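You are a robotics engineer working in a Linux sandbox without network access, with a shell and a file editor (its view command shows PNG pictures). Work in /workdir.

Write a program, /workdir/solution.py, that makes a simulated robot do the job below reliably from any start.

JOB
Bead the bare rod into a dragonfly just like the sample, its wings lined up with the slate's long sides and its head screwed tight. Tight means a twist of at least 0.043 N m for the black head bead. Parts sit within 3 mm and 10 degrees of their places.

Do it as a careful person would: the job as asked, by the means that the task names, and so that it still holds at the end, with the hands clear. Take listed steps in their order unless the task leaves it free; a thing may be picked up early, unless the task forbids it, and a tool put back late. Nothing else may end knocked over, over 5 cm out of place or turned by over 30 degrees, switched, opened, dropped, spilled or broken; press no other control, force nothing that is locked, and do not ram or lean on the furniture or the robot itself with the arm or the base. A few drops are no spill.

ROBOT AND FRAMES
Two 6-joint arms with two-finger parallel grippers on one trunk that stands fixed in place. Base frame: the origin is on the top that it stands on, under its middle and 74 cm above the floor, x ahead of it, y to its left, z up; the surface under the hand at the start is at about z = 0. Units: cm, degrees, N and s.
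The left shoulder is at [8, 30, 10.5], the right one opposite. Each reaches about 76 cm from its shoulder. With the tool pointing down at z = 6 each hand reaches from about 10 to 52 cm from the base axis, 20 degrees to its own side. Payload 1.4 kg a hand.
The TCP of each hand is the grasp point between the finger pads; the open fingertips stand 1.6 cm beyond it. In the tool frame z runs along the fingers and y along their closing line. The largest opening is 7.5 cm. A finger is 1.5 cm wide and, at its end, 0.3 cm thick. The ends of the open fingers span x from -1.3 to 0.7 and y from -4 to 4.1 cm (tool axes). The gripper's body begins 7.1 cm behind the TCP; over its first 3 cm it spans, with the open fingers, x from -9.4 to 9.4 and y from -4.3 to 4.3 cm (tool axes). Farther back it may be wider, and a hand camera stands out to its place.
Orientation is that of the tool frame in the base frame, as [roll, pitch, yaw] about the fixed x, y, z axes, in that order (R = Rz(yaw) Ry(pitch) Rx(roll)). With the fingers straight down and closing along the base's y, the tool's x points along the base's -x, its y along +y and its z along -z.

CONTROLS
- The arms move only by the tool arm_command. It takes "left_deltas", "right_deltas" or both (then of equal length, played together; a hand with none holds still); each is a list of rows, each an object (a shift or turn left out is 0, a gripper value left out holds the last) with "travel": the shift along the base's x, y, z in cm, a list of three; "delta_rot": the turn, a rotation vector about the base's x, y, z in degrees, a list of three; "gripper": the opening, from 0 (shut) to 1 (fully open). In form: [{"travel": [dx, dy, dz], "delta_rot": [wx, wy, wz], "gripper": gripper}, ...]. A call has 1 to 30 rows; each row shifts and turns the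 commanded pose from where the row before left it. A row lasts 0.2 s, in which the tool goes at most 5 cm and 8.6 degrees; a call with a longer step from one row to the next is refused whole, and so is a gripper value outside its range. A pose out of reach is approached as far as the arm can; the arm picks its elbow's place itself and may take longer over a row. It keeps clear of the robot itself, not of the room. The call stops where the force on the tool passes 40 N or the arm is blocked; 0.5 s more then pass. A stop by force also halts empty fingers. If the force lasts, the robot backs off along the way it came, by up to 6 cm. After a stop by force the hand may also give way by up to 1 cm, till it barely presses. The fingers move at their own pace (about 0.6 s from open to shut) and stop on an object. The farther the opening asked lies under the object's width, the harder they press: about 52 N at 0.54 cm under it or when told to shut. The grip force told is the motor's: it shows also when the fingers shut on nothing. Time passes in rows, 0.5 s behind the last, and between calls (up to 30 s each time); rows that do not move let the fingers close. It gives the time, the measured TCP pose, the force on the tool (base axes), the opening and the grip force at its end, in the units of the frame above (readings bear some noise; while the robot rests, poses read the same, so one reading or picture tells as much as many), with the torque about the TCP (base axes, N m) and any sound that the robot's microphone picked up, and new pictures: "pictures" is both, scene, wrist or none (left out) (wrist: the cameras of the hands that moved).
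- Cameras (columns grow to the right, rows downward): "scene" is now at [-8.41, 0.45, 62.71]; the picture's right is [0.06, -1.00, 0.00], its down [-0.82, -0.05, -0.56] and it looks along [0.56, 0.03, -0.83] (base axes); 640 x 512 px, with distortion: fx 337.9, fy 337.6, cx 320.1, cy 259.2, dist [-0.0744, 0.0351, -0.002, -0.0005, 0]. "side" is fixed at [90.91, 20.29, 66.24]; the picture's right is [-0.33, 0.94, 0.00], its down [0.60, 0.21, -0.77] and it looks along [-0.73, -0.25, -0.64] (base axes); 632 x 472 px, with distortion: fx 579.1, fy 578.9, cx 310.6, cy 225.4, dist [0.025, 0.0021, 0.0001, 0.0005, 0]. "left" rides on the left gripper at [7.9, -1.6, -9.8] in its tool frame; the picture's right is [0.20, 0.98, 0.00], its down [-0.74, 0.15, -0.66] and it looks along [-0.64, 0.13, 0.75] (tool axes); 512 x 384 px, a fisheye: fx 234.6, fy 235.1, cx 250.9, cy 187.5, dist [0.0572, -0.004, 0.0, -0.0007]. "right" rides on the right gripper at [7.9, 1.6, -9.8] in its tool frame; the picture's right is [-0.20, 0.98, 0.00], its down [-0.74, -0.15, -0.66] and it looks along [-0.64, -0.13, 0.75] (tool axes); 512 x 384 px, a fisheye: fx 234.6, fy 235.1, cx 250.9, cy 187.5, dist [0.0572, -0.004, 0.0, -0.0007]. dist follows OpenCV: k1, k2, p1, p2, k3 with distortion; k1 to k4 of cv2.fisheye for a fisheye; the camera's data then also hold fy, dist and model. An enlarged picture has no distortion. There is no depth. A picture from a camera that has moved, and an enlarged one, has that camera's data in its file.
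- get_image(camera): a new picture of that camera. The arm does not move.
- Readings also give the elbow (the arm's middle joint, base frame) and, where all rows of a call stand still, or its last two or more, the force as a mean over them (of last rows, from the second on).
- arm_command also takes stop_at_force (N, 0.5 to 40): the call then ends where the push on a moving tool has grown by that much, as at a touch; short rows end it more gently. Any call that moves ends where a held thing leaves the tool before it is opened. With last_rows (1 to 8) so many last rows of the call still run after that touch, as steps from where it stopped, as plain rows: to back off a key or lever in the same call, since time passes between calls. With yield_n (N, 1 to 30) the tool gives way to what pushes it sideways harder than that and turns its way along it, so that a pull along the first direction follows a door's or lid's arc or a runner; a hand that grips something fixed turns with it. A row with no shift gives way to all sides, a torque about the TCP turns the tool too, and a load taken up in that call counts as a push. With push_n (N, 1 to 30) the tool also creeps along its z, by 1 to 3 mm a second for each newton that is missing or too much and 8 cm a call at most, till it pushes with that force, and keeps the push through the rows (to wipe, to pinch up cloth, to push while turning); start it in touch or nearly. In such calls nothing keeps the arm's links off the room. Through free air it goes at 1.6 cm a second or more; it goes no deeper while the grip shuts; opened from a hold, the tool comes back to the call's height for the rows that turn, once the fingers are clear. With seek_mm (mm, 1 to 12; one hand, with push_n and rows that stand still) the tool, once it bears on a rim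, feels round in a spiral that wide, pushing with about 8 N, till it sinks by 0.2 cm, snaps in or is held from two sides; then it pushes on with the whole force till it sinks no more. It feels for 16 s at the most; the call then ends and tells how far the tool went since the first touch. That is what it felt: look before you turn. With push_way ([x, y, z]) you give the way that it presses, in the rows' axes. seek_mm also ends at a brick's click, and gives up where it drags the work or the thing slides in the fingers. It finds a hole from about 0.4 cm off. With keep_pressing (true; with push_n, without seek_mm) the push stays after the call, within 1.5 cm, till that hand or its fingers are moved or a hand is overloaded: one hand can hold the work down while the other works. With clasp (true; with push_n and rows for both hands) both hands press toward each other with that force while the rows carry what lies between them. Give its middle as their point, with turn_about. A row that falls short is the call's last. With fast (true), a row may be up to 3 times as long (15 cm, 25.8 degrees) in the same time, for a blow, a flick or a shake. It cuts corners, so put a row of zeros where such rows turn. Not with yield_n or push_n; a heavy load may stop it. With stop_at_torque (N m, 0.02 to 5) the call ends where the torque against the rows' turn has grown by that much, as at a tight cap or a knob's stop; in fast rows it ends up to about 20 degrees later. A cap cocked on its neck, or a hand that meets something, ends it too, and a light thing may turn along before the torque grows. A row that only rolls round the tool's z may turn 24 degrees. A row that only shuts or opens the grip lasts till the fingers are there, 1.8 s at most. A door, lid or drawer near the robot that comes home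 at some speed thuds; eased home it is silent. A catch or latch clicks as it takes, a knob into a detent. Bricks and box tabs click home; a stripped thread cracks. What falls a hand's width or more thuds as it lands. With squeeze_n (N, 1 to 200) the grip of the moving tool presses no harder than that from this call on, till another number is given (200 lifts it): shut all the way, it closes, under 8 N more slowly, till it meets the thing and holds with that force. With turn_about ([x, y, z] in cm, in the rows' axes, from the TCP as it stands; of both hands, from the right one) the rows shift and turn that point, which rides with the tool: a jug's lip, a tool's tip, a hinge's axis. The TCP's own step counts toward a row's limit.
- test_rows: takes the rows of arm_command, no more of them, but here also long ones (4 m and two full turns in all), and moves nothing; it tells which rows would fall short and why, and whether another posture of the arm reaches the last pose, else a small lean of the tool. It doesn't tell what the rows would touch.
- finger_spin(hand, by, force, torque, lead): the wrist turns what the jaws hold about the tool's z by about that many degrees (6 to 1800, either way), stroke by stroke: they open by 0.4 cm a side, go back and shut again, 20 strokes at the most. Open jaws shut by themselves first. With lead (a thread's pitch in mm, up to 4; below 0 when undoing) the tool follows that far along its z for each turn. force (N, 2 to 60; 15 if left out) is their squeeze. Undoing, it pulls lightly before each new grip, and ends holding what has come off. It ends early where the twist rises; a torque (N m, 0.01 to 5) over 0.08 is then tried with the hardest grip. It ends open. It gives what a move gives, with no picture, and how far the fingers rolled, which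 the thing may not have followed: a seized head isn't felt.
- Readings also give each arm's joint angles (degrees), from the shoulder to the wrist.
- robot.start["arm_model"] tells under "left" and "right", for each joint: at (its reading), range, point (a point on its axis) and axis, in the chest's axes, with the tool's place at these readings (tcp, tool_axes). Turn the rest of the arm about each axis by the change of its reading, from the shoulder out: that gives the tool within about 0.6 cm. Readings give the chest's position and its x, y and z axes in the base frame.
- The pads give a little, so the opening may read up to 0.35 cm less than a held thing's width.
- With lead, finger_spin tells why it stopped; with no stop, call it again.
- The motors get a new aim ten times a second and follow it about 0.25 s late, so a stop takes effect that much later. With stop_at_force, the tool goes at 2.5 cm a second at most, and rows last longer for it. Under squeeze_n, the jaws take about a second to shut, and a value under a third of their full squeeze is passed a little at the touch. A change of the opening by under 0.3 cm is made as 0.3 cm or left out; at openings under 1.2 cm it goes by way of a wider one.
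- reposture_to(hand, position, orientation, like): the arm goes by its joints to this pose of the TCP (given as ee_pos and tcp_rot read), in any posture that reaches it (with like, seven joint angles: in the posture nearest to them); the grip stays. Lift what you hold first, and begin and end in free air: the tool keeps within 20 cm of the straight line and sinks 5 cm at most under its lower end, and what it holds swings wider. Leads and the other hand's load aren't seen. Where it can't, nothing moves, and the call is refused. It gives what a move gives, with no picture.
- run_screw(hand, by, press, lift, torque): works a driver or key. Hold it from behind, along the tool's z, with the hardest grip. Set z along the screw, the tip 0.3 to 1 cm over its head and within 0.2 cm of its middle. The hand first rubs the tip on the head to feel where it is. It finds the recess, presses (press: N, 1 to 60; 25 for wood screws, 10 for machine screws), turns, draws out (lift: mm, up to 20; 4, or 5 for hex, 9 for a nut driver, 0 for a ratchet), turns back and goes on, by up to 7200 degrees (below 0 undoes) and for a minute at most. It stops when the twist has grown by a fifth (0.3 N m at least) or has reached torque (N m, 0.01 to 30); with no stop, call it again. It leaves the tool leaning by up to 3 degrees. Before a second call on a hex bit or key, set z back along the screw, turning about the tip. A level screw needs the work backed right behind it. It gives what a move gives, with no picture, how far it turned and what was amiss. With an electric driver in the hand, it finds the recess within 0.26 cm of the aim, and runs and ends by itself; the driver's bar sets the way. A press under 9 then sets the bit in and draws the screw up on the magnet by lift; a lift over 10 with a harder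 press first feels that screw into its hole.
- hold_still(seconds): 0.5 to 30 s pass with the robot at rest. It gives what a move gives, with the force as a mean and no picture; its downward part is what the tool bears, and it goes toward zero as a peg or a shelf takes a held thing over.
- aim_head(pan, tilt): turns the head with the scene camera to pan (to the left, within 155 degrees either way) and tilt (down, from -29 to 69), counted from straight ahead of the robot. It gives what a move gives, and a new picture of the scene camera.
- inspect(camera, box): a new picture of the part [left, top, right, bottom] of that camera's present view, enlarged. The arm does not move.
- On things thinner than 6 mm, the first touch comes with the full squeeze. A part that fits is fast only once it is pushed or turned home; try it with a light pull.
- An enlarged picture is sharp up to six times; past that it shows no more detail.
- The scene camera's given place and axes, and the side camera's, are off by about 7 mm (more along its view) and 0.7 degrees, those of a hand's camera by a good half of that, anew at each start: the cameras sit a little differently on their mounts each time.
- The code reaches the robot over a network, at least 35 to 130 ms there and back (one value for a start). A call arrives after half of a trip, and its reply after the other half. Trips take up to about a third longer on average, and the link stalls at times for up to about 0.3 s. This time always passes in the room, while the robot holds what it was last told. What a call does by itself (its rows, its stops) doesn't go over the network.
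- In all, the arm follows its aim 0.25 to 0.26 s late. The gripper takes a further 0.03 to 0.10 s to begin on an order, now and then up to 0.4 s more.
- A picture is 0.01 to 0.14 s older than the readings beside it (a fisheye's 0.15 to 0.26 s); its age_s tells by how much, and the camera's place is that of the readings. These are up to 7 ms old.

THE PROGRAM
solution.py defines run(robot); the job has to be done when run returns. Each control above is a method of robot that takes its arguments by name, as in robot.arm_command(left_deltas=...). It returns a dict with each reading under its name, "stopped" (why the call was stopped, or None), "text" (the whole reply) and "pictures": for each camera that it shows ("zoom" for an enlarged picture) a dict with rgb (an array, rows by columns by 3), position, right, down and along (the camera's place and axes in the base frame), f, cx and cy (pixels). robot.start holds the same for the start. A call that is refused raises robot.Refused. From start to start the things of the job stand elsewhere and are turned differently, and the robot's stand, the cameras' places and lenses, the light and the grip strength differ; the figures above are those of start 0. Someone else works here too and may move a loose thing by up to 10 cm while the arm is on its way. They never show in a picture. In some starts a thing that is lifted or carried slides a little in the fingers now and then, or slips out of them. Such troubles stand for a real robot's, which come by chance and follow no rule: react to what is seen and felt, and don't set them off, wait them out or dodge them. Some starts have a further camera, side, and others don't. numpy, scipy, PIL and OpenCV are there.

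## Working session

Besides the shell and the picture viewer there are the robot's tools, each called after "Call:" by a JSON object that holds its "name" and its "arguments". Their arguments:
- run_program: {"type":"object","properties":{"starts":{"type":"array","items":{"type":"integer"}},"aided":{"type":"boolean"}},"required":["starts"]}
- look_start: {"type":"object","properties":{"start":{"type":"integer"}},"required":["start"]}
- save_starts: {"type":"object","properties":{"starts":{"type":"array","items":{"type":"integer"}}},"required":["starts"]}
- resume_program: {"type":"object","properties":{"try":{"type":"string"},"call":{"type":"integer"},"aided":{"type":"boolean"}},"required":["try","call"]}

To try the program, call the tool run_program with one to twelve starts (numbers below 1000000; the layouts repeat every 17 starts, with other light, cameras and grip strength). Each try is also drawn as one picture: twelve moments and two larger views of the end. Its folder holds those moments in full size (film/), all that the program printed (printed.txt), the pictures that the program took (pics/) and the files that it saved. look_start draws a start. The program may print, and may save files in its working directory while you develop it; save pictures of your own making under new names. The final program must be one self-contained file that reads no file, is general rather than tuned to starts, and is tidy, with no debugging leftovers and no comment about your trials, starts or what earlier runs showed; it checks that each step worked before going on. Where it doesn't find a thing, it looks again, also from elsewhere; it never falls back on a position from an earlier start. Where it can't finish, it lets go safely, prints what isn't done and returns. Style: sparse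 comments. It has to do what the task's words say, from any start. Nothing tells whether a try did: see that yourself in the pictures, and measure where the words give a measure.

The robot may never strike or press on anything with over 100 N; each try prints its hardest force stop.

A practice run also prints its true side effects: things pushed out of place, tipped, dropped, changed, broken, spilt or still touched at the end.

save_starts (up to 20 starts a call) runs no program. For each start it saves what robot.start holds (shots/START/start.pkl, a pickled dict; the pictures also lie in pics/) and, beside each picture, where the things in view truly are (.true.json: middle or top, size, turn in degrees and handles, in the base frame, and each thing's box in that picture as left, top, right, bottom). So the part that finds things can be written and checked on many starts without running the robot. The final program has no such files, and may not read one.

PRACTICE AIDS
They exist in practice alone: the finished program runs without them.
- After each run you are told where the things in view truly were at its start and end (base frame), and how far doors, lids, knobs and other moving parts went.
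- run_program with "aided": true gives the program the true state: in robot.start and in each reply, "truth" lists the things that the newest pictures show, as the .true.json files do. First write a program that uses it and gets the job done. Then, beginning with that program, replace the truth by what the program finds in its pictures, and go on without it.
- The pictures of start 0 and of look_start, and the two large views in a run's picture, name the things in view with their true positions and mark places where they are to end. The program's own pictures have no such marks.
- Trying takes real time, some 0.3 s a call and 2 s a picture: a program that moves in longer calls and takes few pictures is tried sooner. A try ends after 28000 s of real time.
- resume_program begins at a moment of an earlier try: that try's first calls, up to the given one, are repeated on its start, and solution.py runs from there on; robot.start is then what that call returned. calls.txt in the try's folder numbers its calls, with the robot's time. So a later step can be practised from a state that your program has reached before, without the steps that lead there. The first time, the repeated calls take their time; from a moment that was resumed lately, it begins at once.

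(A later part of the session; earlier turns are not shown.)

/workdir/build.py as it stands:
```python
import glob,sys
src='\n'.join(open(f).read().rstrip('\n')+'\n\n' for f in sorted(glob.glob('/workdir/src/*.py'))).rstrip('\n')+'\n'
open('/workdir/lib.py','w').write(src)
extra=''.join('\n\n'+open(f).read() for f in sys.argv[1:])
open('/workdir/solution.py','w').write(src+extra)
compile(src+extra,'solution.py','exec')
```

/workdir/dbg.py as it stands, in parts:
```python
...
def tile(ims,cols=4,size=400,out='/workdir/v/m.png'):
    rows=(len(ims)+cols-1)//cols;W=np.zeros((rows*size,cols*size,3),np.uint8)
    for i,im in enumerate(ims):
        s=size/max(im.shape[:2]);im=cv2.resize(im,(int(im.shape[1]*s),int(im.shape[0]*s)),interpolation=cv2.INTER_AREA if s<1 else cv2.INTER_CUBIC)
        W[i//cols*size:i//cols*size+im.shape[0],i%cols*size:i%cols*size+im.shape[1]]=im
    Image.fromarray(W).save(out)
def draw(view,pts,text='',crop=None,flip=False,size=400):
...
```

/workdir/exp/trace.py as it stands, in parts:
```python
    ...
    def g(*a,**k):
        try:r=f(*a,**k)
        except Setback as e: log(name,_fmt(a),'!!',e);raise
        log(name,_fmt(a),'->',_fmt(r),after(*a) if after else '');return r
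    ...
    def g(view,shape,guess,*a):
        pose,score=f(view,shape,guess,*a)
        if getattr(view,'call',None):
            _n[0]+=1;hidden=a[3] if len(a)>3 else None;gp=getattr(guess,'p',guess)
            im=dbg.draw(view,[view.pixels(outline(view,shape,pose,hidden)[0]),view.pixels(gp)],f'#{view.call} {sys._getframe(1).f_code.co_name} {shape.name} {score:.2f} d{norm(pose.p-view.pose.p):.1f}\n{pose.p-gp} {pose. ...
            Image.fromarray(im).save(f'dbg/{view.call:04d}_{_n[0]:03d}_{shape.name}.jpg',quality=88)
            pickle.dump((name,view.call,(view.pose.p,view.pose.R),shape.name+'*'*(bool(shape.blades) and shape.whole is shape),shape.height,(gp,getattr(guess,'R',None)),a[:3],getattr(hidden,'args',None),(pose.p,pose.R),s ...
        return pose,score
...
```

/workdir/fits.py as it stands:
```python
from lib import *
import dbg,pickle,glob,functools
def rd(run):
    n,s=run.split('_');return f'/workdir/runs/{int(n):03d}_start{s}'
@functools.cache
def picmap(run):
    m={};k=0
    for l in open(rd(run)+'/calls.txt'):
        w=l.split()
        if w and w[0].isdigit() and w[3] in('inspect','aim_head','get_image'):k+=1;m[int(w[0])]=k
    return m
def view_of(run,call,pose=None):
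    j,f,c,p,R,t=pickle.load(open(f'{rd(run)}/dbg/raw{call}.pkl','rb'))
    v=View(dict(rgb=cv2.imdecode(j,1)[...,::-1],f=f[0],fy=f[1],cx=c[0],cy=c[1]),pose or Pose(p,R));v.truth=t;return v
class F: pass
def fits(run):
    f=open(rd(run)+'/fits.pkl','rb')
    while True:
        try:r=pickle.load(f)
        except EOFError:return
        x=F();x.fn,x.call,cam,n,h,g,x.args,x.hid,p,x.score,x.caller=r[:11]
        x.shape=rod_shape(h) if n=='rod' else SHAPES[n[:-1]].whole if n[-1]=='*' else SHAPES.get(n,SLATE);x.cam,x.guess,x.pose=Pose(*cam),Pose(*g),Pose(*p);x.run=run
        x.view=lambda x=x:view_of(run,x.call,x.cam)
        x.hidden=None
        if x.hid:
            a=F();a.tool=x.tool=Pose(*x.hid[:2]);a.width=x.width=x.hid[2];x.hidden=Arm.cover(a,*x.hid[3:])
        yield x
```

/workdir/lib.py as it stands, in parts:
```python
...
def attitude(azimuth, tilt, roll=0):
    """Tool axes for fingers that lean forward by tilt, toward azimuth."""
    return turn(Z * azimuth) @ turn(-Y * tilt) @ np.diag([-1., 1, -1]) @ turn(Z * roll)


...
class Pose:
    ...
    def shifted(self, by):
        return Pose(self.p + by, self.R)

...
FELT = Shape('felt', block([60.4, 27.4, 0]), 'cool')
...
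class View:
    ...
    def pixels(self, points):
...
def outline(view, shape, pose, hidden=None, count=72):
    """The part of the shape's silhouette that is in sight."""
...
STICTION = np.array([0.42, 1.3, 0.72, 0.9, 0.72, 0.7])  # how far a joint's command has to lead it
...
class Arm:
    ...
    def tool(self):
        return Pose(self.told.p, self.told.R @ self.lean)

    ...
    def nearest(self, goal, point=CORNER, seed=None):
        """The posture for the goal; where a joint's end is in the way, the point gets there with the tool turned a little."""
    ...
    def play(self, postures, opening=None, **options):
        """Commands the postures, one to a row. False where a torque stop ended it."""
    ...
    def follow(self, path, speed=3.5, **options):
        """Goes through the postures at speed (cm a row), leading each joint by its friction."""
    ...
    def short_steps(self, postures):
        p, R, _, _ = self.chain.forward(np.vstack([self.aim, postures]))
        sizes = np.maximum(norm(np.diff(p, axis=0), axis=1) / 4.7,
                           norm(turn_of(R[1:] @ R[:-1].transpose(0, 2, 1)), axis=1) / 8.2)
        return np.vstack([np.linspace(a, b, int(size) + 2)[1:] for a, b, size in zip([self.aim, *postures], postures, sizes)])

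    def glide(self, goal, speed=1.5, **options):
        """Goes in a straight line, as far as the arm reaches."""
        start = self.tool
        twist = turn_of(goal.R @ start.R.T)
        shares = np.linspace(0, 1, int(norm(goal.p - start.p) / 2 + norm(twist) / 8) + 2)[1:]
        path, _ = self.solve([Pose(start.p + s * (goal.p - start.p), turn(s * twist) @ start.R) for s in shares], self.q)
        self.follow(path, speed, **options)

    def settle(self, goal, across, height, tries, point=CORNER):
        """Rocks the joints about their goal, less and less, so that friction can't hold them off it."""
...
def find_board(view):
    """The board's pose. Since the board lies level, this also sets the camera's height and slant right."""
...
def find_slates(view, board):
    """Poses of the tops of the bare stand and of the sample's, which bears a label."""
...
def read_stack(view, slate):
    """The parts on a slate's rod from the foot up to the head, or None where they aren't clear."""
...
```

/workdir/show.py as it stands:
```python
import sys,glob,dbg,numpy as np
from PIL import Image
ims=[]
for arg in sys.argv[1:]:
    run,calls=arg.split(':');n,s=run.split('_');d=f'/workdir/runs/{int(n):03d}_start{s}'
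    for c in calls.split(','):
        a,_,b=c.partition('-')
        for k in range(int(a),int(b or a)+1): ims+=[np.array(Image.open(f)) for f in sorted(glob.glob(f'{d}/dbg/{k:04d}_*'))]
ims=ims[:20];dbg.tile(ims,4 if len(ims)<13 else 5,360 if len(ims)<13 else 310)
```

```bash
cd /workdir; for s in 0 12 8; do echo == $s; grep -B3 -A1 "STOP.*force on" runs/019_start$s/log.txt | cut -c1-260; done; echo; grep -E "shows_thr|survey|!!" runs/019_start5/log.txt | cut -c1-200 | head -40
```

```text
== 0
28#24 find_tip  R -> True [ 1.13 -1.7   0.08]
28#24 choose_grasp  purple[34.77 16.99  1.67]z[0. 0. 1.]x-0s1.05 0.00 -> G(0.2 l purple az-20 t40 sl0 w3.0) 
33#27 examine L purple[34.77 16.99  1.67]z[0. 0. 1.]x-0s1.05 -> [34.36 16.02  1.81]z[0.07 0.03 1.  ]x0 TRUE purple [34.8, 16.5, 1.8] y-140.0 t0
42#31 STOP stopped in row 5 (left hand): the force on the tool passed its limit at 40 N (the readings are from after the stop); the
42#31 close_in L purple [34.6  16.11  1.85]z[-0. -0.  1.]x0 [-0.59  0.22  1.14]z[ 0.6  -0.22 -0.77]x160 !! the left arm was held up: stopped in row 5 (left hand): the force on the tool passed its limit at 40 N (the readings are from after the stop); the comman
--
245#149 add_part  0 -> None None
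245#149 choose_grasp  blue[30.15 15.38  1.61]z[0. 0. 1.]x0s1.18 0 -> G(0.3 l blue az-28 t40 sl0 w3.2) 
249#152 examine L blue[30.15 15.38  1.61]z[0. 0. 1.]x0s1.18 -> [29.92 14.84  2.  ]z[0.01 0.04 1.  ]x0 TRUE blue [30.2, 15.2, 1.7] y86.0 t0 | blue [37.5, 5.6, 5.1] y-130.0 t0
262#157 STOP stopped in row 5 (left hand): the force on the tool passed its limit at 40 N (the readings are from after the stop); the
262#157 close_in L blue [29.93 14.88  1.99]z[-0. -0.  1.]x0 [-0.56  0.3   1.2 ]z[ 0.57 -0.31 -0.77]x152 !! the left arm was held up: stopped in row 5 (left hand): the force on the tool passed its limit at 40 N (the readings are from after the stop); the comman
== 12
103#60 choose_grasp  blue[36.87 17.89  1.63]z[-0. -0.  1.]x0s1.25 0 -> G(0.2 l blue az-17 t40 sl0 w3.2) 
103#60 choose_grasp  blue[25.42 -7.52  1.62]z[0. 0. 1.]x-0s1.15 0 -> G(0.7 r blue az47 t44 sl0 w3.2) 
107#63 examine R blue[25.42 -7.52  1.62]z[0. 0. 1.]x-0s1.15 -> [24.69 -6.38  3.3 ]z[ 0.   -0.07  1.  ]x0 TRUE blue [36.4, 17.5, 1.7] y-91.0 t0 | blue [25.2, -8.0, 1.7] y63.0 t0
116#67 STOP stopped in row 5 (right hand): the force on the tool passed its limit at 40 N (the readings are from after the stop); th
116#67 close_in R blue [24.7  -6.63  3.15]z[-0.  0.  1.]x0 [-0.49 -0.52  1.16]z[ 0.48  0.51 -0.72]x-133 !! the right arm was held up: stopped in row 5 (right hand): the force on the tool passed its limit at 40 N (the readings are from after the stop); the comm
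== 8
153#90 choose_grasp  green[47.66 -3.39  1.64]z[-0. -0.  1.]x0s1.21 0 -> G(0.3 r green az35 t40 sl0 w3.2) 
153#90 choose_grasp  green[14.36 -1.82  1.62]z[ 0. -0.  1.]x0s1.09 0 -> G(1.6 r green az58 t40 sl0 w3.2) 
157#93 examine R green[14.36 -1.82  1.62]z[ 0. -0.  1.]x0s1.09 -> [13.58 -0.48  3.07]z[-0.01 -0.02  1.  ]x-0 TRUE green [14.1, -2.0, 1.7] y-82.0 t0 | green [47.4, -3.8, 1.7] y31.0 t0
170#98 STOP stopped in row 5 (right hand): the force on the tool passed its limit at 40 N (the readings are from after the stop); th
170#98 close_in R green [13.56 -0.55  3.01]z[0. 0. 1.]x-0 [-0.34 -0.53  1.2 ]z[ 0.34  0.54 -0.77]x-122 !! the right arm was held up: stopped in row 5 (right hand): the force on the tool passed its limit at 40 N (the readings are from after the stop); the comma

10#19 survey [43.39 -7.42  1.  ]z[0. 0. 1.]x0 [42.62 -5.82  2.8 ]z[0. 0. 1.]x-0 ['pu', 'bl', 'gr', 'bl', 'gr', 'or', 'pi', 'te', 'wh', 'go', 'go', 'he'] pink[ 65.9 -23.1   1.9]t0s1.2 blue[35.9  5.9  1
98#56 shows_threaded  R -> True TRUE slate [42.5, -5.5, 9.5] y180.0 t0 | purple [42.5, -5.5, 3.6] y-170.0 t0 | pink [64.8, -22.6, 1.7] y45.0 t7 | white [59.5, -16.0, 3.5] y180.0 t0
156#87 shows_threaded  R -> True TRUE slate [42.5, -5.5, 9.5] y180.0 t0 | blue [41.4, -20.6, 1.7] y91.0 t0 | blue [42.5, -5.5, 5.1] y148.0 t0 | pink [64.8, -22.6, 1.7] y45.0 t7 | white [59.5, -16.0, 3
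221#120 shows_threaded  L -> True TRUE slate [42.5, -5.5, 9.5] y-180.0 t0 | green [42.5, -5.5, 6.5] y-3.0 t0 | green [40.3, 2.1, 1.7] y132.0 t0 | pink [64.8, -22.6, 1.7] y45.0 t7 | white [59.5, -16.0,
265#149 shows_threaded  L -> True TRUE slate [42.5, -5.5, 9.5] y-180.0 t0 | blue [42.5, -5.6, 7.9] y91.0 t0 | blue [42.5, -5.5, 5.1] y148.0 t0 | pink [64.8, -22.6, 1.7] y45.0 t7 | white [59.5, -16.0, 
268#151 examine L green[40.61  1.47  1.6 ]z[ 0. -0.  1.]x0s1.16 !! the green bead is not where it was
268#151 add_part  0 !! the green bead is not where it was
278#166 survey [42.03 -7.97  1.  ]z[0. 0. 1.]x-0 [41.96 -5.75  2.8 ]z[0. 0. 1.]x-0 ['pu', 'bl', 'gr', 'bl', 'gr', 'or', 'pi', 'te', 'wh', 'go', 'go', 'he'] pink[ 63.6 -22.8   2.9]t0s1.3 green[46.   2.
289#168 shows_threaded  L -> False TRUE slate [42.5, -5.5, 9.5] y-180.0 t0 | green [42.5, -5.5, 6.5] y-3.0 t0 | green [46.3, 2.6, 1.7] y114.0 t0 | pink [64.8, -22.6, 1.7] y45.0 t7 | white [59.5, -16.0
296#171 shows_threaded  R -> False TRUE slate [42.5, -5.5, 9.5] y-180.0 t0 | green [42.5, -5.5, 6.5] y-3.0 t0 | green [46.3, 2.6, 1.7] y114.0 t0 | pink [64.8, -22.6, 1.7] y45.0 t7 | white [59.5, -16.0
371#207 shows_threaded  R -> True TRUE slate [42.5, -5.5, 9.5] y-180.0 t0 | green [42.5, -5.5, 6.5] y-3.0 t0 | green [42.5, -5.5, 9.3] y103.0 t0 | pink [64.8, -22.6, 1.7] y45.0 t7 | white [59.5, -16.0
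451#245 shows_threaded  L -> True TRUE slate [42.5, -5.5, 9.5] y-180.0 t0 | orange [42.5, -5.4, 10.7] y13.0 t0 | pink [64.8, -22.6, 1.7] y45.0 t7 | white [59.5, -16.0, 3.5] y-180.0 t0
536#282 shows_threaded  L -> True TRUE slate [42.5, -5.5, 9.5] y-180.0 t0 | pink [42.5, -5.5, 11.4] y13.0 t0 | white [59.5, -16.0, 3.5] y-180.0 t0
627#323 shows_threaded  R -> True TRUE slate [42.5, -5.5, 9.5] y-180.0 t0 | pink [42.5, -5.5, 11.4] y13.0 t0 | large [42.5, -5.4, 13.3] y-44.0 t0 | white [59.5, -16.0, 3.5] y-180.0 t0
696#358 shows_threaded  L -> True TRUE slate [42.5, -5.5, 9.5] y-180.0 t0 | pink [42.5, -5.5, 11.4] y13.0 t0 | white [42.5, -5.5, 15.2] y-179.0 t0
767#392 shows_threaded  L -> True TRUE slate [42.5, -5.5, 9.5] y-180.0 t0 | gold [42.5, -5.5, 15.8] y-109.0 t0 | pink [42.5, -5.5, 11.4] y13.0 t0 | white [42.5, -5.5, 15.2] y-179.0 t0 | gold [13.9, -8
865#434 shows_threaded  R -> True TRUE slate [42.5, -5.5, 9.5] y-180.0 t0 | gold [42.5, -5.5, 15.8] y-109.0 t0 | pink [42.5, -5.5, 11.4] y13.0 t0 | white [42.5, -5.5, 15.2] y-179.0 t0 | gold [42.5, -5
994#506 add_part  0 !! the black head bead could not be lined up with the rod
1021#529 survey [41.91 -8.24  1.  ]z[0. 0. 1.]x0 [41.9  -5.92  2.8 ]z[0. 0. 1.]x0 ['pu', 'bl', 'gr', 'bl', 'gr', 'or', 'pi', 'te', 'wh', 'go', 'go', 'he'] yellow[25.6 -4.4  1.6]t0s1.2 red[57.6  1.1  1
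1030#531 shows_threaded  L -> False TRUE slate [42.5, -5.6, 9.5] y-180.0 t0 | pink [42.5, -5.5, 11.4] y13.0 t0 | white [42.5, -5.6, 15.2] y-179.0 t0 | black [16.6, -0.1, 2.0] y62.0 t0
1038#534 shows_threaded  R -> False TRUE slate [42.5, -5.6, 9.5] y-180.0 t0 | pink [42.5, -5.5, 11.4] y13.0 t0 | white [42.5, -5.6, 15.2] y-179.0 t0 | black [16.6, -0.1, 2.0] y62.0 t0
1100#577 add_part  0.50 !! the black head bead could not be lined up with the rod
1128#602 survey [41.91 -8.28  1.  ]z[0. 0. 1.]x0 [41.9  -5.94  2.8 ]z[0. 0. 1.]x0 ['pu', 'bl', 'gr', 'bl', 'gr', 'or', 'pi', 'te', 'wh', 'go', 'go', 'he'] yellow[25.6 -4.5  1.6]t0s1.2 red[57.6  1.1  1
1138#604 shows_threaded  L -> False TRUE slate [42.5, -5.6, 9.5] y-180.0 t0 | pink [42.5, -5.5, 11.4] y13.0 t0 | white [42.5, -5.6, 15.2] y-179.0 t0 | black [16.4, 0.4, 2.0] y60.0 t0
1145#607 shows_threaded  R -> False TRUE slate [42.5, -5.6, 9.5] y-180.0 t0 | pink [42.5, -5.5, 11.4] y13.0 t0 | white [42.5, -5.6, 15.2] y-179.0 t0 | black [16.4, 0.4, 2.0] y60.0 t0
1208#650 add_part  1.00 !! the black head bead could not be lined up with the rod
1234#673 survey [41.9  -8.29  1.  ]z[0. 0. 1.]x0 [41.9  -5.96  2.8 ]z[0. 0. 1.]x0 ['pu', 'bl', 'gr', 'bl', 'gr', 'or', 'pi', 'te', 'wh', 'go', 'go', 'he'] red[57.6  1.1  1.7]t0s1.2 yellow[25.6 -4.5  1
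1243#675 shows_threaded  L -> False TRUE slate [42.5, -5.6, 9.5] y-180.0 t0 | pink [42.5, -5.5, 11.4] y13.0 t0 | white [42.5, -5.6, 15.2] y-179.0 t0 | black [16.5, 0.0, 2.0] y54.0 t0
1250#678 shows_threaded  R -> False TRUE slate [42.5, -5.6, 9.5] y-180.0 t0 | pink [42.5, -5.5, 11.4] y13.0 t0 | white [42.5, -5.6, 15.2] y-179.0 t0 | black [16.5, 0.0, 2.0] y54.0 t0
1294#717 add_part  1.50 !! the black head bead could not be lined up with the rod
```

```bash
cd /workdir; sed -n 28,36p runs/019_start0/calls.txt | cut -c1-200; ls runs/019_start0; rm -f v/m.png; python show.py 19_0:26-30,151-156 19_12:62-66 19_8:92-97
```

```text
28 35.8 s arm_command
29 35.9 s inspect
30 40.4 s arm_command
31 41.9 s arm_command
32 45.7 s arm_command
33 49.4 s arm_command
34 50.4 s aim_head
35 50.5 s inspect
36 50.6 s inspect
calls.txt
ck_121.pkl
ck_149.pkl
ck_209.pkl
ck_240.pkl
ck_281.pkl
ck_313.pkl
ck_340.pkl
ck_380.pkl
ck_413.pkl
ck_448.pkl
ck_485.pkl
ck_585.pkl
ck_83.pkl
dbg
film
film.png
fits.pkl
log.txt
pics
printed.txt
solution.py
```

View /workdir/v/m.png

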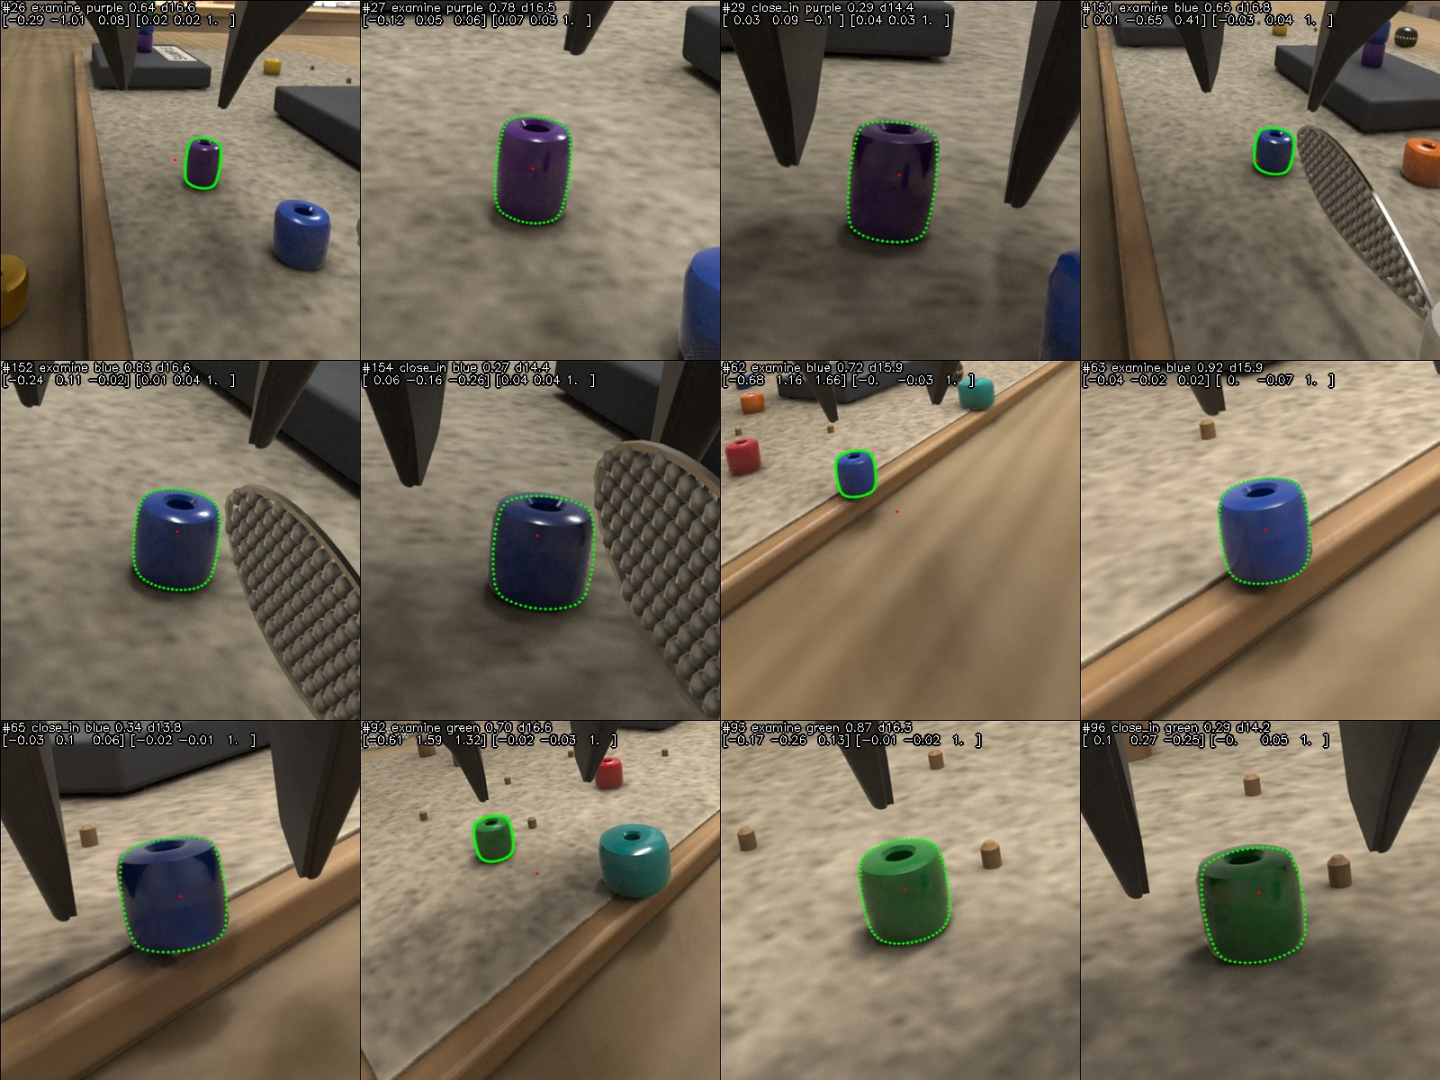

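```bash
cd /workdir; cat > exp/e9.py <<'E'
np.set_printoptions(precision=2,suppress=True,linewidth=170)
def run(robot):
    for name,p,az in (('left',[30,15,7],-28),('right',[25,-8,7],47)):
        a=Arm(robot,name);g=Pose(np.array(p,float),attitude(az,42))
        a.follow([a.nearest(g.shifted(Z*6))]);a.glide(g);a.settle(g,.1,.1,2);q=a.nearest(g,seed=a.q)
        for signs in ([1,-1,1,1,1,1],[1,1,1,1,1,1],[1,-1,1,-1,1,1]):
            out=[]
            for m in (1.4,1.7,2,2.4,2.9,3.5):
                R=np.outer(np.repeat([m,-m,m,0],2),STICTION*signs)
                try:a.play(a.short_steps(q+R));out.append(m)
                except Setback as e: out.append(f'STOP{m} '+str(e)[25:45]);a.settle(g,.1,.1,2);break
            a.play([q+1.4*STICTION*signs]*2);f1,p1=a.force,a.tool.p;a.play([q-1.4*STICTION*signs]*2)
            print(name,signs,out,f1,a.force,a.tool.p-p1);a.settle(g,.1,.1,1)
        a.glide(a.tool.shifted([-3,a.side*10,6]))
E
python build.py exp/e9.py
```

```text
(no output)
```

Call:
{"name": "run_program", "arguments": {"starts": [0,12], "aided": true}}

```text
start 0: the program ran to its end; ended at 155 s after 62 calls; force stops 0; side effects: none; picture: runs/020_start0/film.png
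truly, at the start (base frame, cm): slate rod stand middle [37.5, 5.5, 9.5], turned 0.0 degrees; purple bead middle [34.8, 16.5, 1.8], turned -140.0 degrees; blue bead middle [30.2, 15.1, 1.7], turned 86.0 degrees; green bead middle [15.2, -8.9, 0.7], turned 28.0 degrees; blue bead middle [20.8, -9.1, 0.7], turned -78.0 degrees; green bead middle [30.1, -5.1, 1.7], turned 141.0 degrees; orange bead middle [28.3, 9.4, 1.7], turned -74.0 degrees; gold spacer bead middle [30.6, 23.4, 0.5], turned 61.0 degrees; pink wing pair middle [20.5, 10.5, 2.4], turned 0.0 degrees; large teal bead middle [11.3, 6.5, 1.8], turned 95.0 degrees; white wing pair middle [20.5, 16.0, 3.5], turned 0.0 degrees; gold spacer bead middle [57.0, -9.4, 0.5], turned -136.0 degrees; black head bead middle [49.8, -7.9, 2.0], turned 129.0 degrees; sample dragonfly middle [54.0, 15.5, 10.2], turned 0.0 degrees; cream bead board middle [37.5, 6.5, 1.5], turned 0.0 degrees; yellow bead middle [54.0, 4.0, 1.7], turned 0.0 degrees
truly, at the end (base frame, cm): slate rod stand middle [37.5, 5.5, 9.5], turned 0.0 degrees; purple bead middle [34.8, 16.5, 1.8], turned -140.0 degrees; blue bead middle [30.2, 15.1, 1.7], turned 86.0 degrees; green bead middle [15.2, -8.9, 0.7], turned 28.0 degrees; blue bead middle [20.8, -9.1, 0.7], turned -78.0 degrees; green bead middle [30.1, -5.1, 1.7], turned 141.0 degrees; orange bead middle [28.3, 9.4, 1.7], turned -74.0 degrees; gold spacer bead middle [30.6, 23.4, 0.5], turned 61.0 degrees; pink wing pair middle [20.5, 10.5, 2.4], turned 0.0 degrees; large teal bead middle [11.3, 6.5, 1.8], turned 95.0 degrees; white wing pair middle [20.5, 16.0, 3.5], turned 0.0 degrees; gold spacer bead middle [57.0, -9.4, 0.5], turned -136.0 degrees; black head bead middle [49.8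, -7.9, 2.0], turned 129.0 degrees; red bead middle [22.0, -1.5, 1.7], turned 0.0 degrees; cream bead board middle [37.5, 6.5, 1.5], turned 0.0 degrees; sample dragonfly middle [54.0, 15.5, 10.2], turned 0.0 degrees
left [1, -1, 1, 1, 1, 1] [1.4, 1.7, 2, 2.4, 2.9, 3.5] [ 1.6 -0.8  0. ] [-4.  -0.2 -1.5] [ 0.62 -0.31 -0.36]
left [1, 1, 1, 1, 1, 1] [1.4, 1.7, 2, 2.4, 2.9, 3.5] [-1.   0.9  0. ] [-0.2 -1.4 -2.5] [ 1.04 -0.65  2.54]
left [1, -1, 1, -1, 1, 1] [1.4, 1.7, 2, 2.4, 2.9, 3.5] [ 1.7  0.  -0.2] [-2.8  0.6 -2.6] [-0.02  0.17 -0.9 ]
right [1, -1, 1, 1, 1, 1] [1.4, 1.7, 2, 2.4, 2.9, 3.5] [ 0.6  0.8 -1. ] [-4.3 -1.6 -1.8] [ 0.53  0.47 -0.29]
right [1, 1, 1, 1, 1, 1] [1.4, 1.7, 2, 2.4, 2.9, 3.5] [-1.  -0.9  1.4] [-1.6  0.5 -2.9] [0.99 0.77 2.08]
right [1, -1, 1, -1, 1, 1] [1.4, 1.7, 2, 2.4, 2.9, 3.5] [ 1.7  0.7 -1.2] [-3.1 -2.1 -1.8] [ 0.01 -0.19 -0.61]

start 12: the program ran to its end; ended at 163 s after 64 calls; force stops 0; side effects: none; picture: runs/020_start12/film.png
truly, at the start (base frame, cm): slate rod stand middle [39.9, 5.3, 9.5], turned 0.0 degrees; purple bead middle [46.9, 12.4, 1.8], turned -116.0 degrees; blue bead middle [36.4, 17.5, 1.7], turned -91.0 degrees; green bead middle [16.3, -5.1, 1.7], turned 14.0 degrees; blue bead middle [25.2, -8.0, 1.7], turned 63.0 degrees; green bead middle [53.6, -7.7, 1.7], turned -25.0 degrees; orange bead middle [31.1, 7.8, 1.7], turned 161.0 degrees; gold spacer bead middle [17.8, 1.5, 1.5], turned 118.0 degrees; pink wing pair middle [22.9, 10.3, 2.4], turned 0.0 degrees; large teal bead middle [37.0, -7.3, 1.8], turned -108.0 degrees; white wing pair middle [22.9, 15.8, 3.5], turned 0.0 degrees; gold spacer bead middle [57.8, -2.0, 1.5], turned -132.0 degrees; black head bead middle [41.9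, -2.7, 2.0], turned 0.0 degrees; sample dragonfly middle [56.4, 15.2, 10.2], turned 0.0 degrees; cream bead board middle [39.9, 6.3, 1.5], turned 0.0 degrees; yellow bead middle [56.4, 3.7, 1.7], turned 0.0 degrees
truly, at the end (base frame, cm): slate rod stand middle [39.9, 5.3, 9.5], turned 0.0 degrees; purple bead middle [46.9, 12.4, 1.8], turned -116.0 degrees; blue bead middle [31.3, 10.8, 1.7], turned -88.0 degrees; green bead middle [16.3, -5.1, 1.7], turned 14.0 degrees; blue bead middle [25.2, -8.0, 1.7], turned 63.0 degrees; green bead middle [53.6, -7.7, 1.7], turned -25.0 degrees; orange bead middle [31.1, 7.8, 1.7], turned 161.0 degrees; gold spacer bead middle [17.8, 1.5, 1.5], turned 118.0 degrees; pink wing pair middle [22.9, 10.3, 2.4], turned 0.0 degrees; large teal bead middle [37.0, -7.3, 1.8], turned -108.0 degrees; white wing pair middle [22.9, 15.8, 3.5], turned 0.0 degrees; gold spacer bead middle [57.8, -2.0, 1.5], turned -132.0 degrees; black head bead middle [41.9, -2.7, 2.0], turned 0.0 degrees; red bead middle [24.4, -1.7, 1.7], turned 0.0 degrees; cream bead board middle [39.9, 6.3, 1.5], turned 0.0 degrees; sample dragonfly middle [56.4, 15.2, 10.2], turned 0.0 degrees
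left [1, -1, 1, 1, 1, 1] [1.4, 1.7, 2, 2.4, 2.9, 3.5] [ 1.2 -0.5  0.9] [-4.5  0.8 -2.2] [ 0.87 -0.33 -0.3 ]
left [1, 1, 1, 1, 1, 1] [1.4, 1.7, 2, 2.4, 2.9, 3.5] [-0.5  0.9  2.1] [-1.6 -0.8 -1.7] [ 0.69 -0.54  1.83]
left [1, -1, 1, -1, 1, 1] [1.4, 1.7, 2, 2.4, 2.9, 3.5] [ 2.2 -0.6 -0.1] [-2.4  0.4 -2. ] [-0.12  0.2  -1.  ]
right [1, -1, 1, 1, 1, 1] [1.4, 1.7, 2, 2.4, 2.9, 3.5] [ 0.8  1.3 -1.6] [-3.7 -2.  -1. ] [ 0.67  0.31 -0.32]
right [1, 1, 1, 1, 1, 1] [1.4, 1.7, 2, 2.4, 2.9, 3.5] [ 0.8 -0.4  1.7] [-0.8  0.5 -1.6] [0.84 0.62 1.84]
right [1, -1, 1, -1, 1, 1] [1.4, 1.7, 2, 2.4, 2.9, 3.5] [ 0.8  1.3 -0.7] [-3.3 -2.3 -1.1] [-0.02 -0.03 -0.75]
```

```bash
cd /workdir; ls -l --time-style=full-iso runs/019_start*/{log.txt,film.png,solution.py} | cut -c30-; for s in 0 12 8; do awk '{print $4}' runs/019_start$s/calls.txt | sort | uniq -c | tr '\n' ' '; echo; done; grep -E "add_part" runs/019_start8/log.txt | cut -d' ' -f1 | tr '\n' ' '; echo; grep -cE "measure_gap" runs/019_start{0,12,8}/log.txt; grep -E "slide_on" runs/019_start{0,12,8}/log.txt | grep -c False; grep -E "measure_gap.*None" runs/019_start*/log.txt | cut -c1-100 | head -20; grep "stroke" runs/019_start12/log.txt | cut -c1-250
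```

```text
827 1970-01-01 00:00:00.000000000 +0000 runs/019_start0/film.png
494 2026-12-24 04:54:16.875519343 +0000 runs/019_start0/log.txt
493 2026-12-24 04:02:22.899621263 +0000 runs/019_start0/solution.py
387 1970-01-01 00:00:00.000000000 +0000 runs/019_start12/film.png
350 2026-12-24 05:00:23.167502893 +0000 runs/019_start12/log.txt
493 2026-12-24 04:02:22.732081467 +0000 runs/019_start12/solution.py
291 1970-01-01 00:00:00.000000000 +0000 runs/019_start5/film.png
401 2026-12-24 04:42:30.872146526 +0000 runs/019_start5/log.txt
493 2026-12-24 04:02:20.885100804 +0000 runs/019_start5/solution.py
711 1970-01-01 00:00:00.000000000 +0000 runs/019_start8/film.png
961 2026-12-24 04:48:53.415533869 +0000 runs/019_start8/log.txt
493 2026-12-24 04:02:23.991677331 +0000 runs/019_start8/solution.py
      3 aim_head     319 arm_command     264 inspect 
      6 aim_head     441 arm_command     347 inspect 
      2 aim_head     325 arm_command     244 inspect 
92#58 153#90 170#98 271#154 338#190 411#227 492#267 552#301 609#333 691#371 758#407 849#451 921#486 
runs/019_start0/log.txt:32
runs/019_start12/log.txt:44
runs/019_start8/log.txt:33
1
runs/019_start5/log.txt:982#485 measure_gap  L -> None ax[-0. -0.] TRUE slate [42.5, -5.6, 9.5] y-18
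runs/019_start5/log.txt:985#490 measure_gap  L -> None ax[-0. -0.] TRUE slate [42.5, -5.6, 9.5] y-18
runs/019_start5/log.txt:988#495 measure_gap  L -> None ax[-0.   -0.01] TRUE slate [42.5, -5.6, 9.5] 
runs/019_start5/log.txt:991#500 measure_gap  L -> None ax[-0. -0.] TRUE slate [42.5, -5.6, 9.5] y-18
runs/019_start5/log.txt:994#505 measure_gap  L -> None ax[0. 0.] TRUE slate [42.5, -5.6, 9.5] y-180.
runs/019_start5/log.txt:1088#556 measure_gap  L -> None ax[ 0.01 -0.01] TRUE slate [42.5, -5.6, 9.5]
runs/019_start5/log.txt:1090#561 measure_gap  L -> None ax[ 0.   -0.01] TRUE slate [42.5, -5.6, 9.5]
runs/019_start5/log.txt:1093#566 measure_gap  L -> None ax[-0.  0.] TRUE slate [42.5, -5.6, 9.5] y-1
runs/019_start5/log.txt:1096#571 measure_gap  L -> None ax[ 0. -0.] TRUE slate [42.5, -5.6, 9.5] y-1
runs/019_start5/log.txt:1100#576 measure_gap  L -> None ax[ 0. -0.] TRUE slate [42.5, -5.6, 9.5] y-1
runs/019_start5/log.txt:1196#629 measure_gap  L -> None ax[ 0.01 -0.  ] TRUE slate [42.5, -5.6, 9.5]
runs/019_start5/log.txt:1199#634 measure_gap  L -> None ax[ 0.01 -0.01] TRUE slate [42.5, -5.6, 9.5]
runs/019_start5/log.txt:1202#639 measure_gap  L -> None ax[ 0. -0.] TRUE slate [42.5, -5.6, 9.5] y-1
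runs/019_start5/log.txt:1205#644 measure_gap  L -> None ax[-0.01  0.  ] TRUE slate [42.5, -5.6, 9.5]
runs/019_start5/log.txt:1208#649 measure_gap  L -> None ax[0.01 0.  ] TRUE slate [42.5, -5.6, 9.5] y
runs/019_start5/log.txt:1282#696 measure_gap  R -> None ax[-0. -0.] TRUE slate [42.5, -5.6, 9.5] y-1
runs/019_start5/log.txt:1284#701 measure_gap  R -> None ax[ 0. -0.] TRUE slate [42.5, -5.6, 9.5] y-1
runs/019_start5/log.txt:1287#706 measure_gap  R -> None ax[0.01 0.  ] TRUE slate [42.5, -5.6, 9.5] y
runs/019_start5/log.txt:1290#711 measure_gap  R -> None ax[-0.01 -0.  ] TRUE slate [42.5, -5.6, 9.5]
runs/019_start5/log.txt:1294#716 measure_gap  R -> None ax[0. 0.] TRUE slate [42.5, -5.6, 9.5] y-180
1464#728 stroke 4 0.04 -> 100.70 False [39.36  3.89 19.37] TRUE slate [40.0, 5.3, 9.5] y-1.0 t0 | pink [40.0, 5.3, 12.4] y-8.0 t0 | white [40.0, 5.3, 16.2] y-11.0 t0 | black [40.0, 5.3, 18.9] y16.0 t0
1482#733 stroke 4 0.04 -> 101.64 False [39.3   3.89 19.35] TRUE slate [40.0, 5.3, 9.5] y-1.0 t0 | pink [40.0, 5.3, 12.4] y-8.0 t0 | white [40.0, 5.3, 16.2] y-11.0 t0 | black [40.0, 5.3, 18.8] y-86.0 t0
1509#740 stroke 4 0.04 -> 100.84 False [39.31  3.95 19.32] TRUE slate [40.0, 5.3, 9.5] y-1.0 t0 | pink [40.0, 5.3, 12.4] y-8.0 t0 | white [40.0, 5.3, 16.2] y-11.0 t0 | black [40.0, 5.3, 18.8] y169.0 t0
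1538#747 stroke 4 0.04 -> 101.92 False [39.4   3.96 19.25] TRUE slate [40.0, 5.3, 9.5] y-1.0 t0 | pink [40.0, 5.3, 12.4] y-8.0 t0 | white [40.0, 5.3, 16.2] y-11.0 t0 | black [40.0, 5.3, 18.8] y66.0 t0
1550#752 stroke 4 0.04 -> 49.62 True [39.35  3.94 19.24] TRUE slate [40.0, 5.3, 9.5] y-1.0 t0 | pink [40.0, 5.3, 12.4] y-8.0 t0 | white [40.0, 5.3, 16.2] y-11.0 t0 | black [40.0, 5.3, 18.8] y-34.0 t0
1578#759 stroke 4 0.04 -> 100.96 False [39.37  3.95 19.23] TRUE slate [40.0, 5.3, 9.5] y-1.0 t0 | pink [40.0, 5.3, 12.4] y-8.0 t0 | white [40.0, 5.3, 16.2] y-11.0 t0 | black [40.0, 5.3, 18.8] y-81.0 t0
1599#764 stroke 4 0.04 -> 101.15 False [39.36  3.97 19.25] TRUE slate [40.0, 5.3, 9.5] y-1.0 t0 | pink [40.0, 5.3, 12.4] y-8.0 t0 | white [40.0, 5.3, 16.2] y-11.0 t0 | black [40.0, 5.3, 18.7] y178.0 t0
1610#769 stroke 4 0.04 -> 43.75 True [39.32  3.93 19.2 ] TRUE slate [40.0, 5.3, 9.5] y-1.0 t0 | pink [40.0, 5.3, 12.4] y-8.0 t0 | white [40.0, 5.3, 16.2] y-11.0 t0 | black [40.0, 5.3, 18.7] y81.0 t0
1636#776 stroke 4 0.04 -> 101.16 False [39.39  3.99 19.16] TRUE slate [40.0, 5.3, 9.5] y-1.0 t0 | pink [40.0, 5.4, 12.4] y-8.0 t0 | white [40.0, 5.3, 16.2] y-11.0 t0 | black [40.0, 5.3, 18.7] y43.0 t0
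1653#781 stroke 4 0.04 -> 101.01 False [39.39  3.94 19.21] TRUE slate [40.0, 5.3, 9.5] y-1.0 t0 | pink [40.0, 5.4, 12.4] y-8.0 t0 | white [40.0, 5.4, 16.2] y-11.0 t0 | black [40.0, 5.3, 18.7] y-50.0 t0
1674#788 stroke 4 0.04 -> 48.93 True [39.33  3.97 19.16] TRUE slate [40.0, 5.3, 9.5] y-1.0 t0 | pink [40.0, 5.4, 12.4] y-8.0 t0 | white [40.0, 5.4, 16.2] y-11.0 t0 | black [40.0, 5.3, 18.7] y-153.0 t0
1693#793 stroke 4 0.04 -> 102.74 False [39.31  3.95 19.17] TRUE slate [40.0, 5.3, 9.5] y-1.0 t0 | pink [40.0, 5.4, 12.4] y-8.0 t0 | white [40.0, 5.4, 16.2] y-11.0 t0 | black [40.0, 5.3, 18.7] y158.0 t0
```

```bash
cd /workdir; grep -E "examine.*!!|survey" runs/019_start12/log.txt | cut -c1-520 | sed "s/\['pu.*'he'\]//"; grep -E "examine" runs/019_start12/log.txt | grep -E "green|pink" | cut -c1-250; cat > t21.py <<'E'
from fits import *
ims=[]
for c in (19,529):
    v=view_of('19_5',c);b=find_board(v);sl=find_slates(v,b);print(b.p,sl[0].p,[s.name for s in read_stack(v,sl[1])])
    ims.append(dbg.draw(v,[v.pixels(outline(v,FELT,b)[0])],size=760,crop=1.05))
ims[0]=dbg.draw(v,[v.pixels(sl[1].out(np.outer(np.arange(0,17.),Z)))],size=760,crop=1.5)
dbg.tile(ims,2,760)
E
rm -f v/m.png; python t21.py
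```

```text
10#19 survey [40.53  5.6   1.  ]z[0. 0. 1.]x-1 [40.36  4.59  2.8 ]z[0. 0. 1.]x-1  pink[23.7  9.9  2.8]t0s1.3 blue[37.3 16.9  1.6]t0s1.2 purple[47.7 11.7  1.7]t0s1.2 red[25.  -2.2  1.6]t0s1.2 green[54.2 -8.5  1.6]t0s1.2 orange[31.8  7.2  1.6]t0s1.2 yellow[57.   2.9  1.7]t0s1.2 gold[58.4 -2.9  1.5]t0s1.2 green[16.9 -5.5  1.6]t0s1.2 gold[18.4  1.1  1.4]t0s1.2 blue[25.8 -8.5  1.6]t0s1.1 teal[37.7 -8.   1.7]t0s1.1 head[42.  -3.4  2.4]t0s1.1 white[23
124#82 survey [40.13  6.69  1.  ]z[0. 0. 1.]x-1 [39.95  5.66  2.8 ]z[0. 0. 1.]x-1  pink[23.3 11.   2.8]t0s1.3 blue[36.9 18.   1.6]t0s1.3 green[53.8 -7.4  1.7]t0s1.2 red[24.5 -1.1  1.7]t0s1.2 yellow[56.6  3.9  1.7]t0s1.2 orange[31.4  8.3  1.6]t0s1.2 gold[57.9 -1.8  1.5]t0s1.2 gold[18.   2.2  1.4]t0s1.2 head[41.6 -2.3  2.4]t0s1.2 green[16.5 -4.4  1.6]t0s1.2 teal[37.3 -6.9  1.7]t0s1.1 white[23.4 16.5  2.8]t0s1.1 blue[ 25.  -12.    0.7]t90s0.8
407#202 examine L green[16.5  -4.4   1.64]z[0. 0. 1.]x-0s1.16 !! the green bead is not where it was
413#216 survey [40.14  6.64  1.  ]z[0. 0. 1.]x-1 [40.07  5.65  2.8 ]z[0. 0. 1.]x-1  pink[23.3 10.9  2.8]t0s1.3 blue[39.  26.5  0.6]t0s1.2 green[53.8 -7.5  1.7]t0s1.2 head[41.7 -2.4  2.4]t0s1.2 orange[31.4  8.3  1.6]t0s1.2 yellow[56.6  3.9  1.7]t0s1.2 red[24.5 -1.2  1.7]t0s1.2 gold[57.9 -1.8  1.5]t0s1.2 gold[18.   2.2  1.4]t0s1.2 green[16.5 -4.4  1.6]t0s1.2 teal[37.3 -7.   1.7]t0s1.1 white[23.4 16.4  2.8]t0s1.1
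442#224 examine L green[16.52 -4.45  1.64]z[ 0. -0.  1.]x-0s1.17 !! the green bead is not where it was
448#238 survey [40.14  6.62  1.  ]z[0. 0. 1.]x-1 [40.08  5.62  2.8 ]z[0. 0. 1.]x-1  pink[23.3 10.9  2.8]t0s1.3 blue[39.  26.5  0.6]t0s1.2 green[53.8 -7.5  1.7]t0s1.2 red[24.6 -1.2  1.7]t0s1.2 yellow[56.6  3.9  1.7]t0s1.2 orange[31.4  8.3  1.6]t0s1.2 head[41.7 -2.4  2.4]t0s1.2 gold[57.9 -1.9  1.5]t0s1.2 gold[18.   2.1  1.5]t0s1.2 green[16.5 -4.5  1.6]t0s1.2 teal[37.3 -7.   1.7]t0s1.1 white[23.4 16.4  2.8]t0s1.1
878#438 examine L pink[23.34 10.9   2.82]z[0. 0. 1.]x-0s1.29 !! the pink wings is not where it was
887#453 survey [40.15  6.65  1.  ]z[0. 0. 1.]x-1 [40.08  5.65  2.8 ]z[0. 0. 1.]x-1  pink[23.3 10.9  2.8]t0s1.3 yellow[56.6  3.9  1.7]t0s1.2 red[24.6 -1.1  1.6]t0s1.2 gold[57.9 -1.8  1.5]t0s1.2 head[41.7 -2.4  2.4]t0s1.2 teal[37.3 -7.   1.7]t0s1.1 white[23.4 16.4  2.8]t0s1.1
909#460 examine L pink[23.35 10.93  2.81]z[ 0. -0.  1.]x0s1.29 !! the pink wings is not where it was
918#475 survey [40.13  6.57  1.  ]z[0. 0. 1.]x-1 [40.07  5.57  2.8 ]z[0. 0. 1.]x-1  pink[23.3 10.9  2.8]t0s1.3 yellow[56.7  3.8  1.7]t0s1.2 red[24.6 -1.2  1.6]t0s1.2 head[41.7 -2.5  2.4]t0s1.2 gold[57.9 -1.9  1.5]t0s1.2 teal[37.3 -7.   1.7]t0s1.1 white[23.4 16.4  2.8]t0s1.1
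407#202 examine L green[16.5  -4.4   1.64]z[0. 0. 1.]x-0s1.16 !! the green bead is not where it was
442#224 examine L green[16.52 -4.45  1.64]z[ 0. -0.  1.]x-0s1.17 !! the green bead is not where it was
479#247 examine L green[16.52 -4.47  1.64]z[ 0. -0.  1.]x-0s1.17 -> [14.79 -6.72  3.26]z[0.01 0.   1.  ]x-0 TRUE green [16.4, -5.1, 1.7] y14.0 t0 | green [53.6, -7.7, 1.7] y-25.0 t0
644#328 examine R green[53.8  -7.5   1.66]z[-0.  0.  1.]x-0s1.23 -> [53.45 -6.98  3.17]z[-0.    0.01  1.  ]x0 TRUE green [40.0, 5.3, 6.5] y82.0 t0 | green [53.6, -7.7, 1.7] y-25.0 t0
878#438 examine L pink[23.34 10.9   2.82]z[0. 0. 1.]x-0s1.29 !! the pink wings is not where it was
909#460 examine L pink[23.35 10.93  2.81]z[ 0. -0.  1.]x0s1.29 !! the pink wings is not where it was
940#483 examine L pink[23.33 10.85  2.83]z[ 0. -0.  1.]x0s1.29 -> [21.47  8.25  3.38]z[0.17 0.05 0.98]x0 TRUE pink [22.9, 10.3, 2.4] y0.0 t0
[42.09 -8.22  1.  ] [42.01 -6.03  2.8 ] ['purple', 'blue', 'green', 'blue', 'green', 'orange', 'gold', 'pink', 'teal', 'white', 'gold', 'head']
[42.04 -8.19  1.  ] [41.97 -5.92  2.8 ] ['purple', 'blue', 'green', 'blue', 'green', 'orange', 'gold', 'pink', 'teal', 'white', 'gold', 'head']
```

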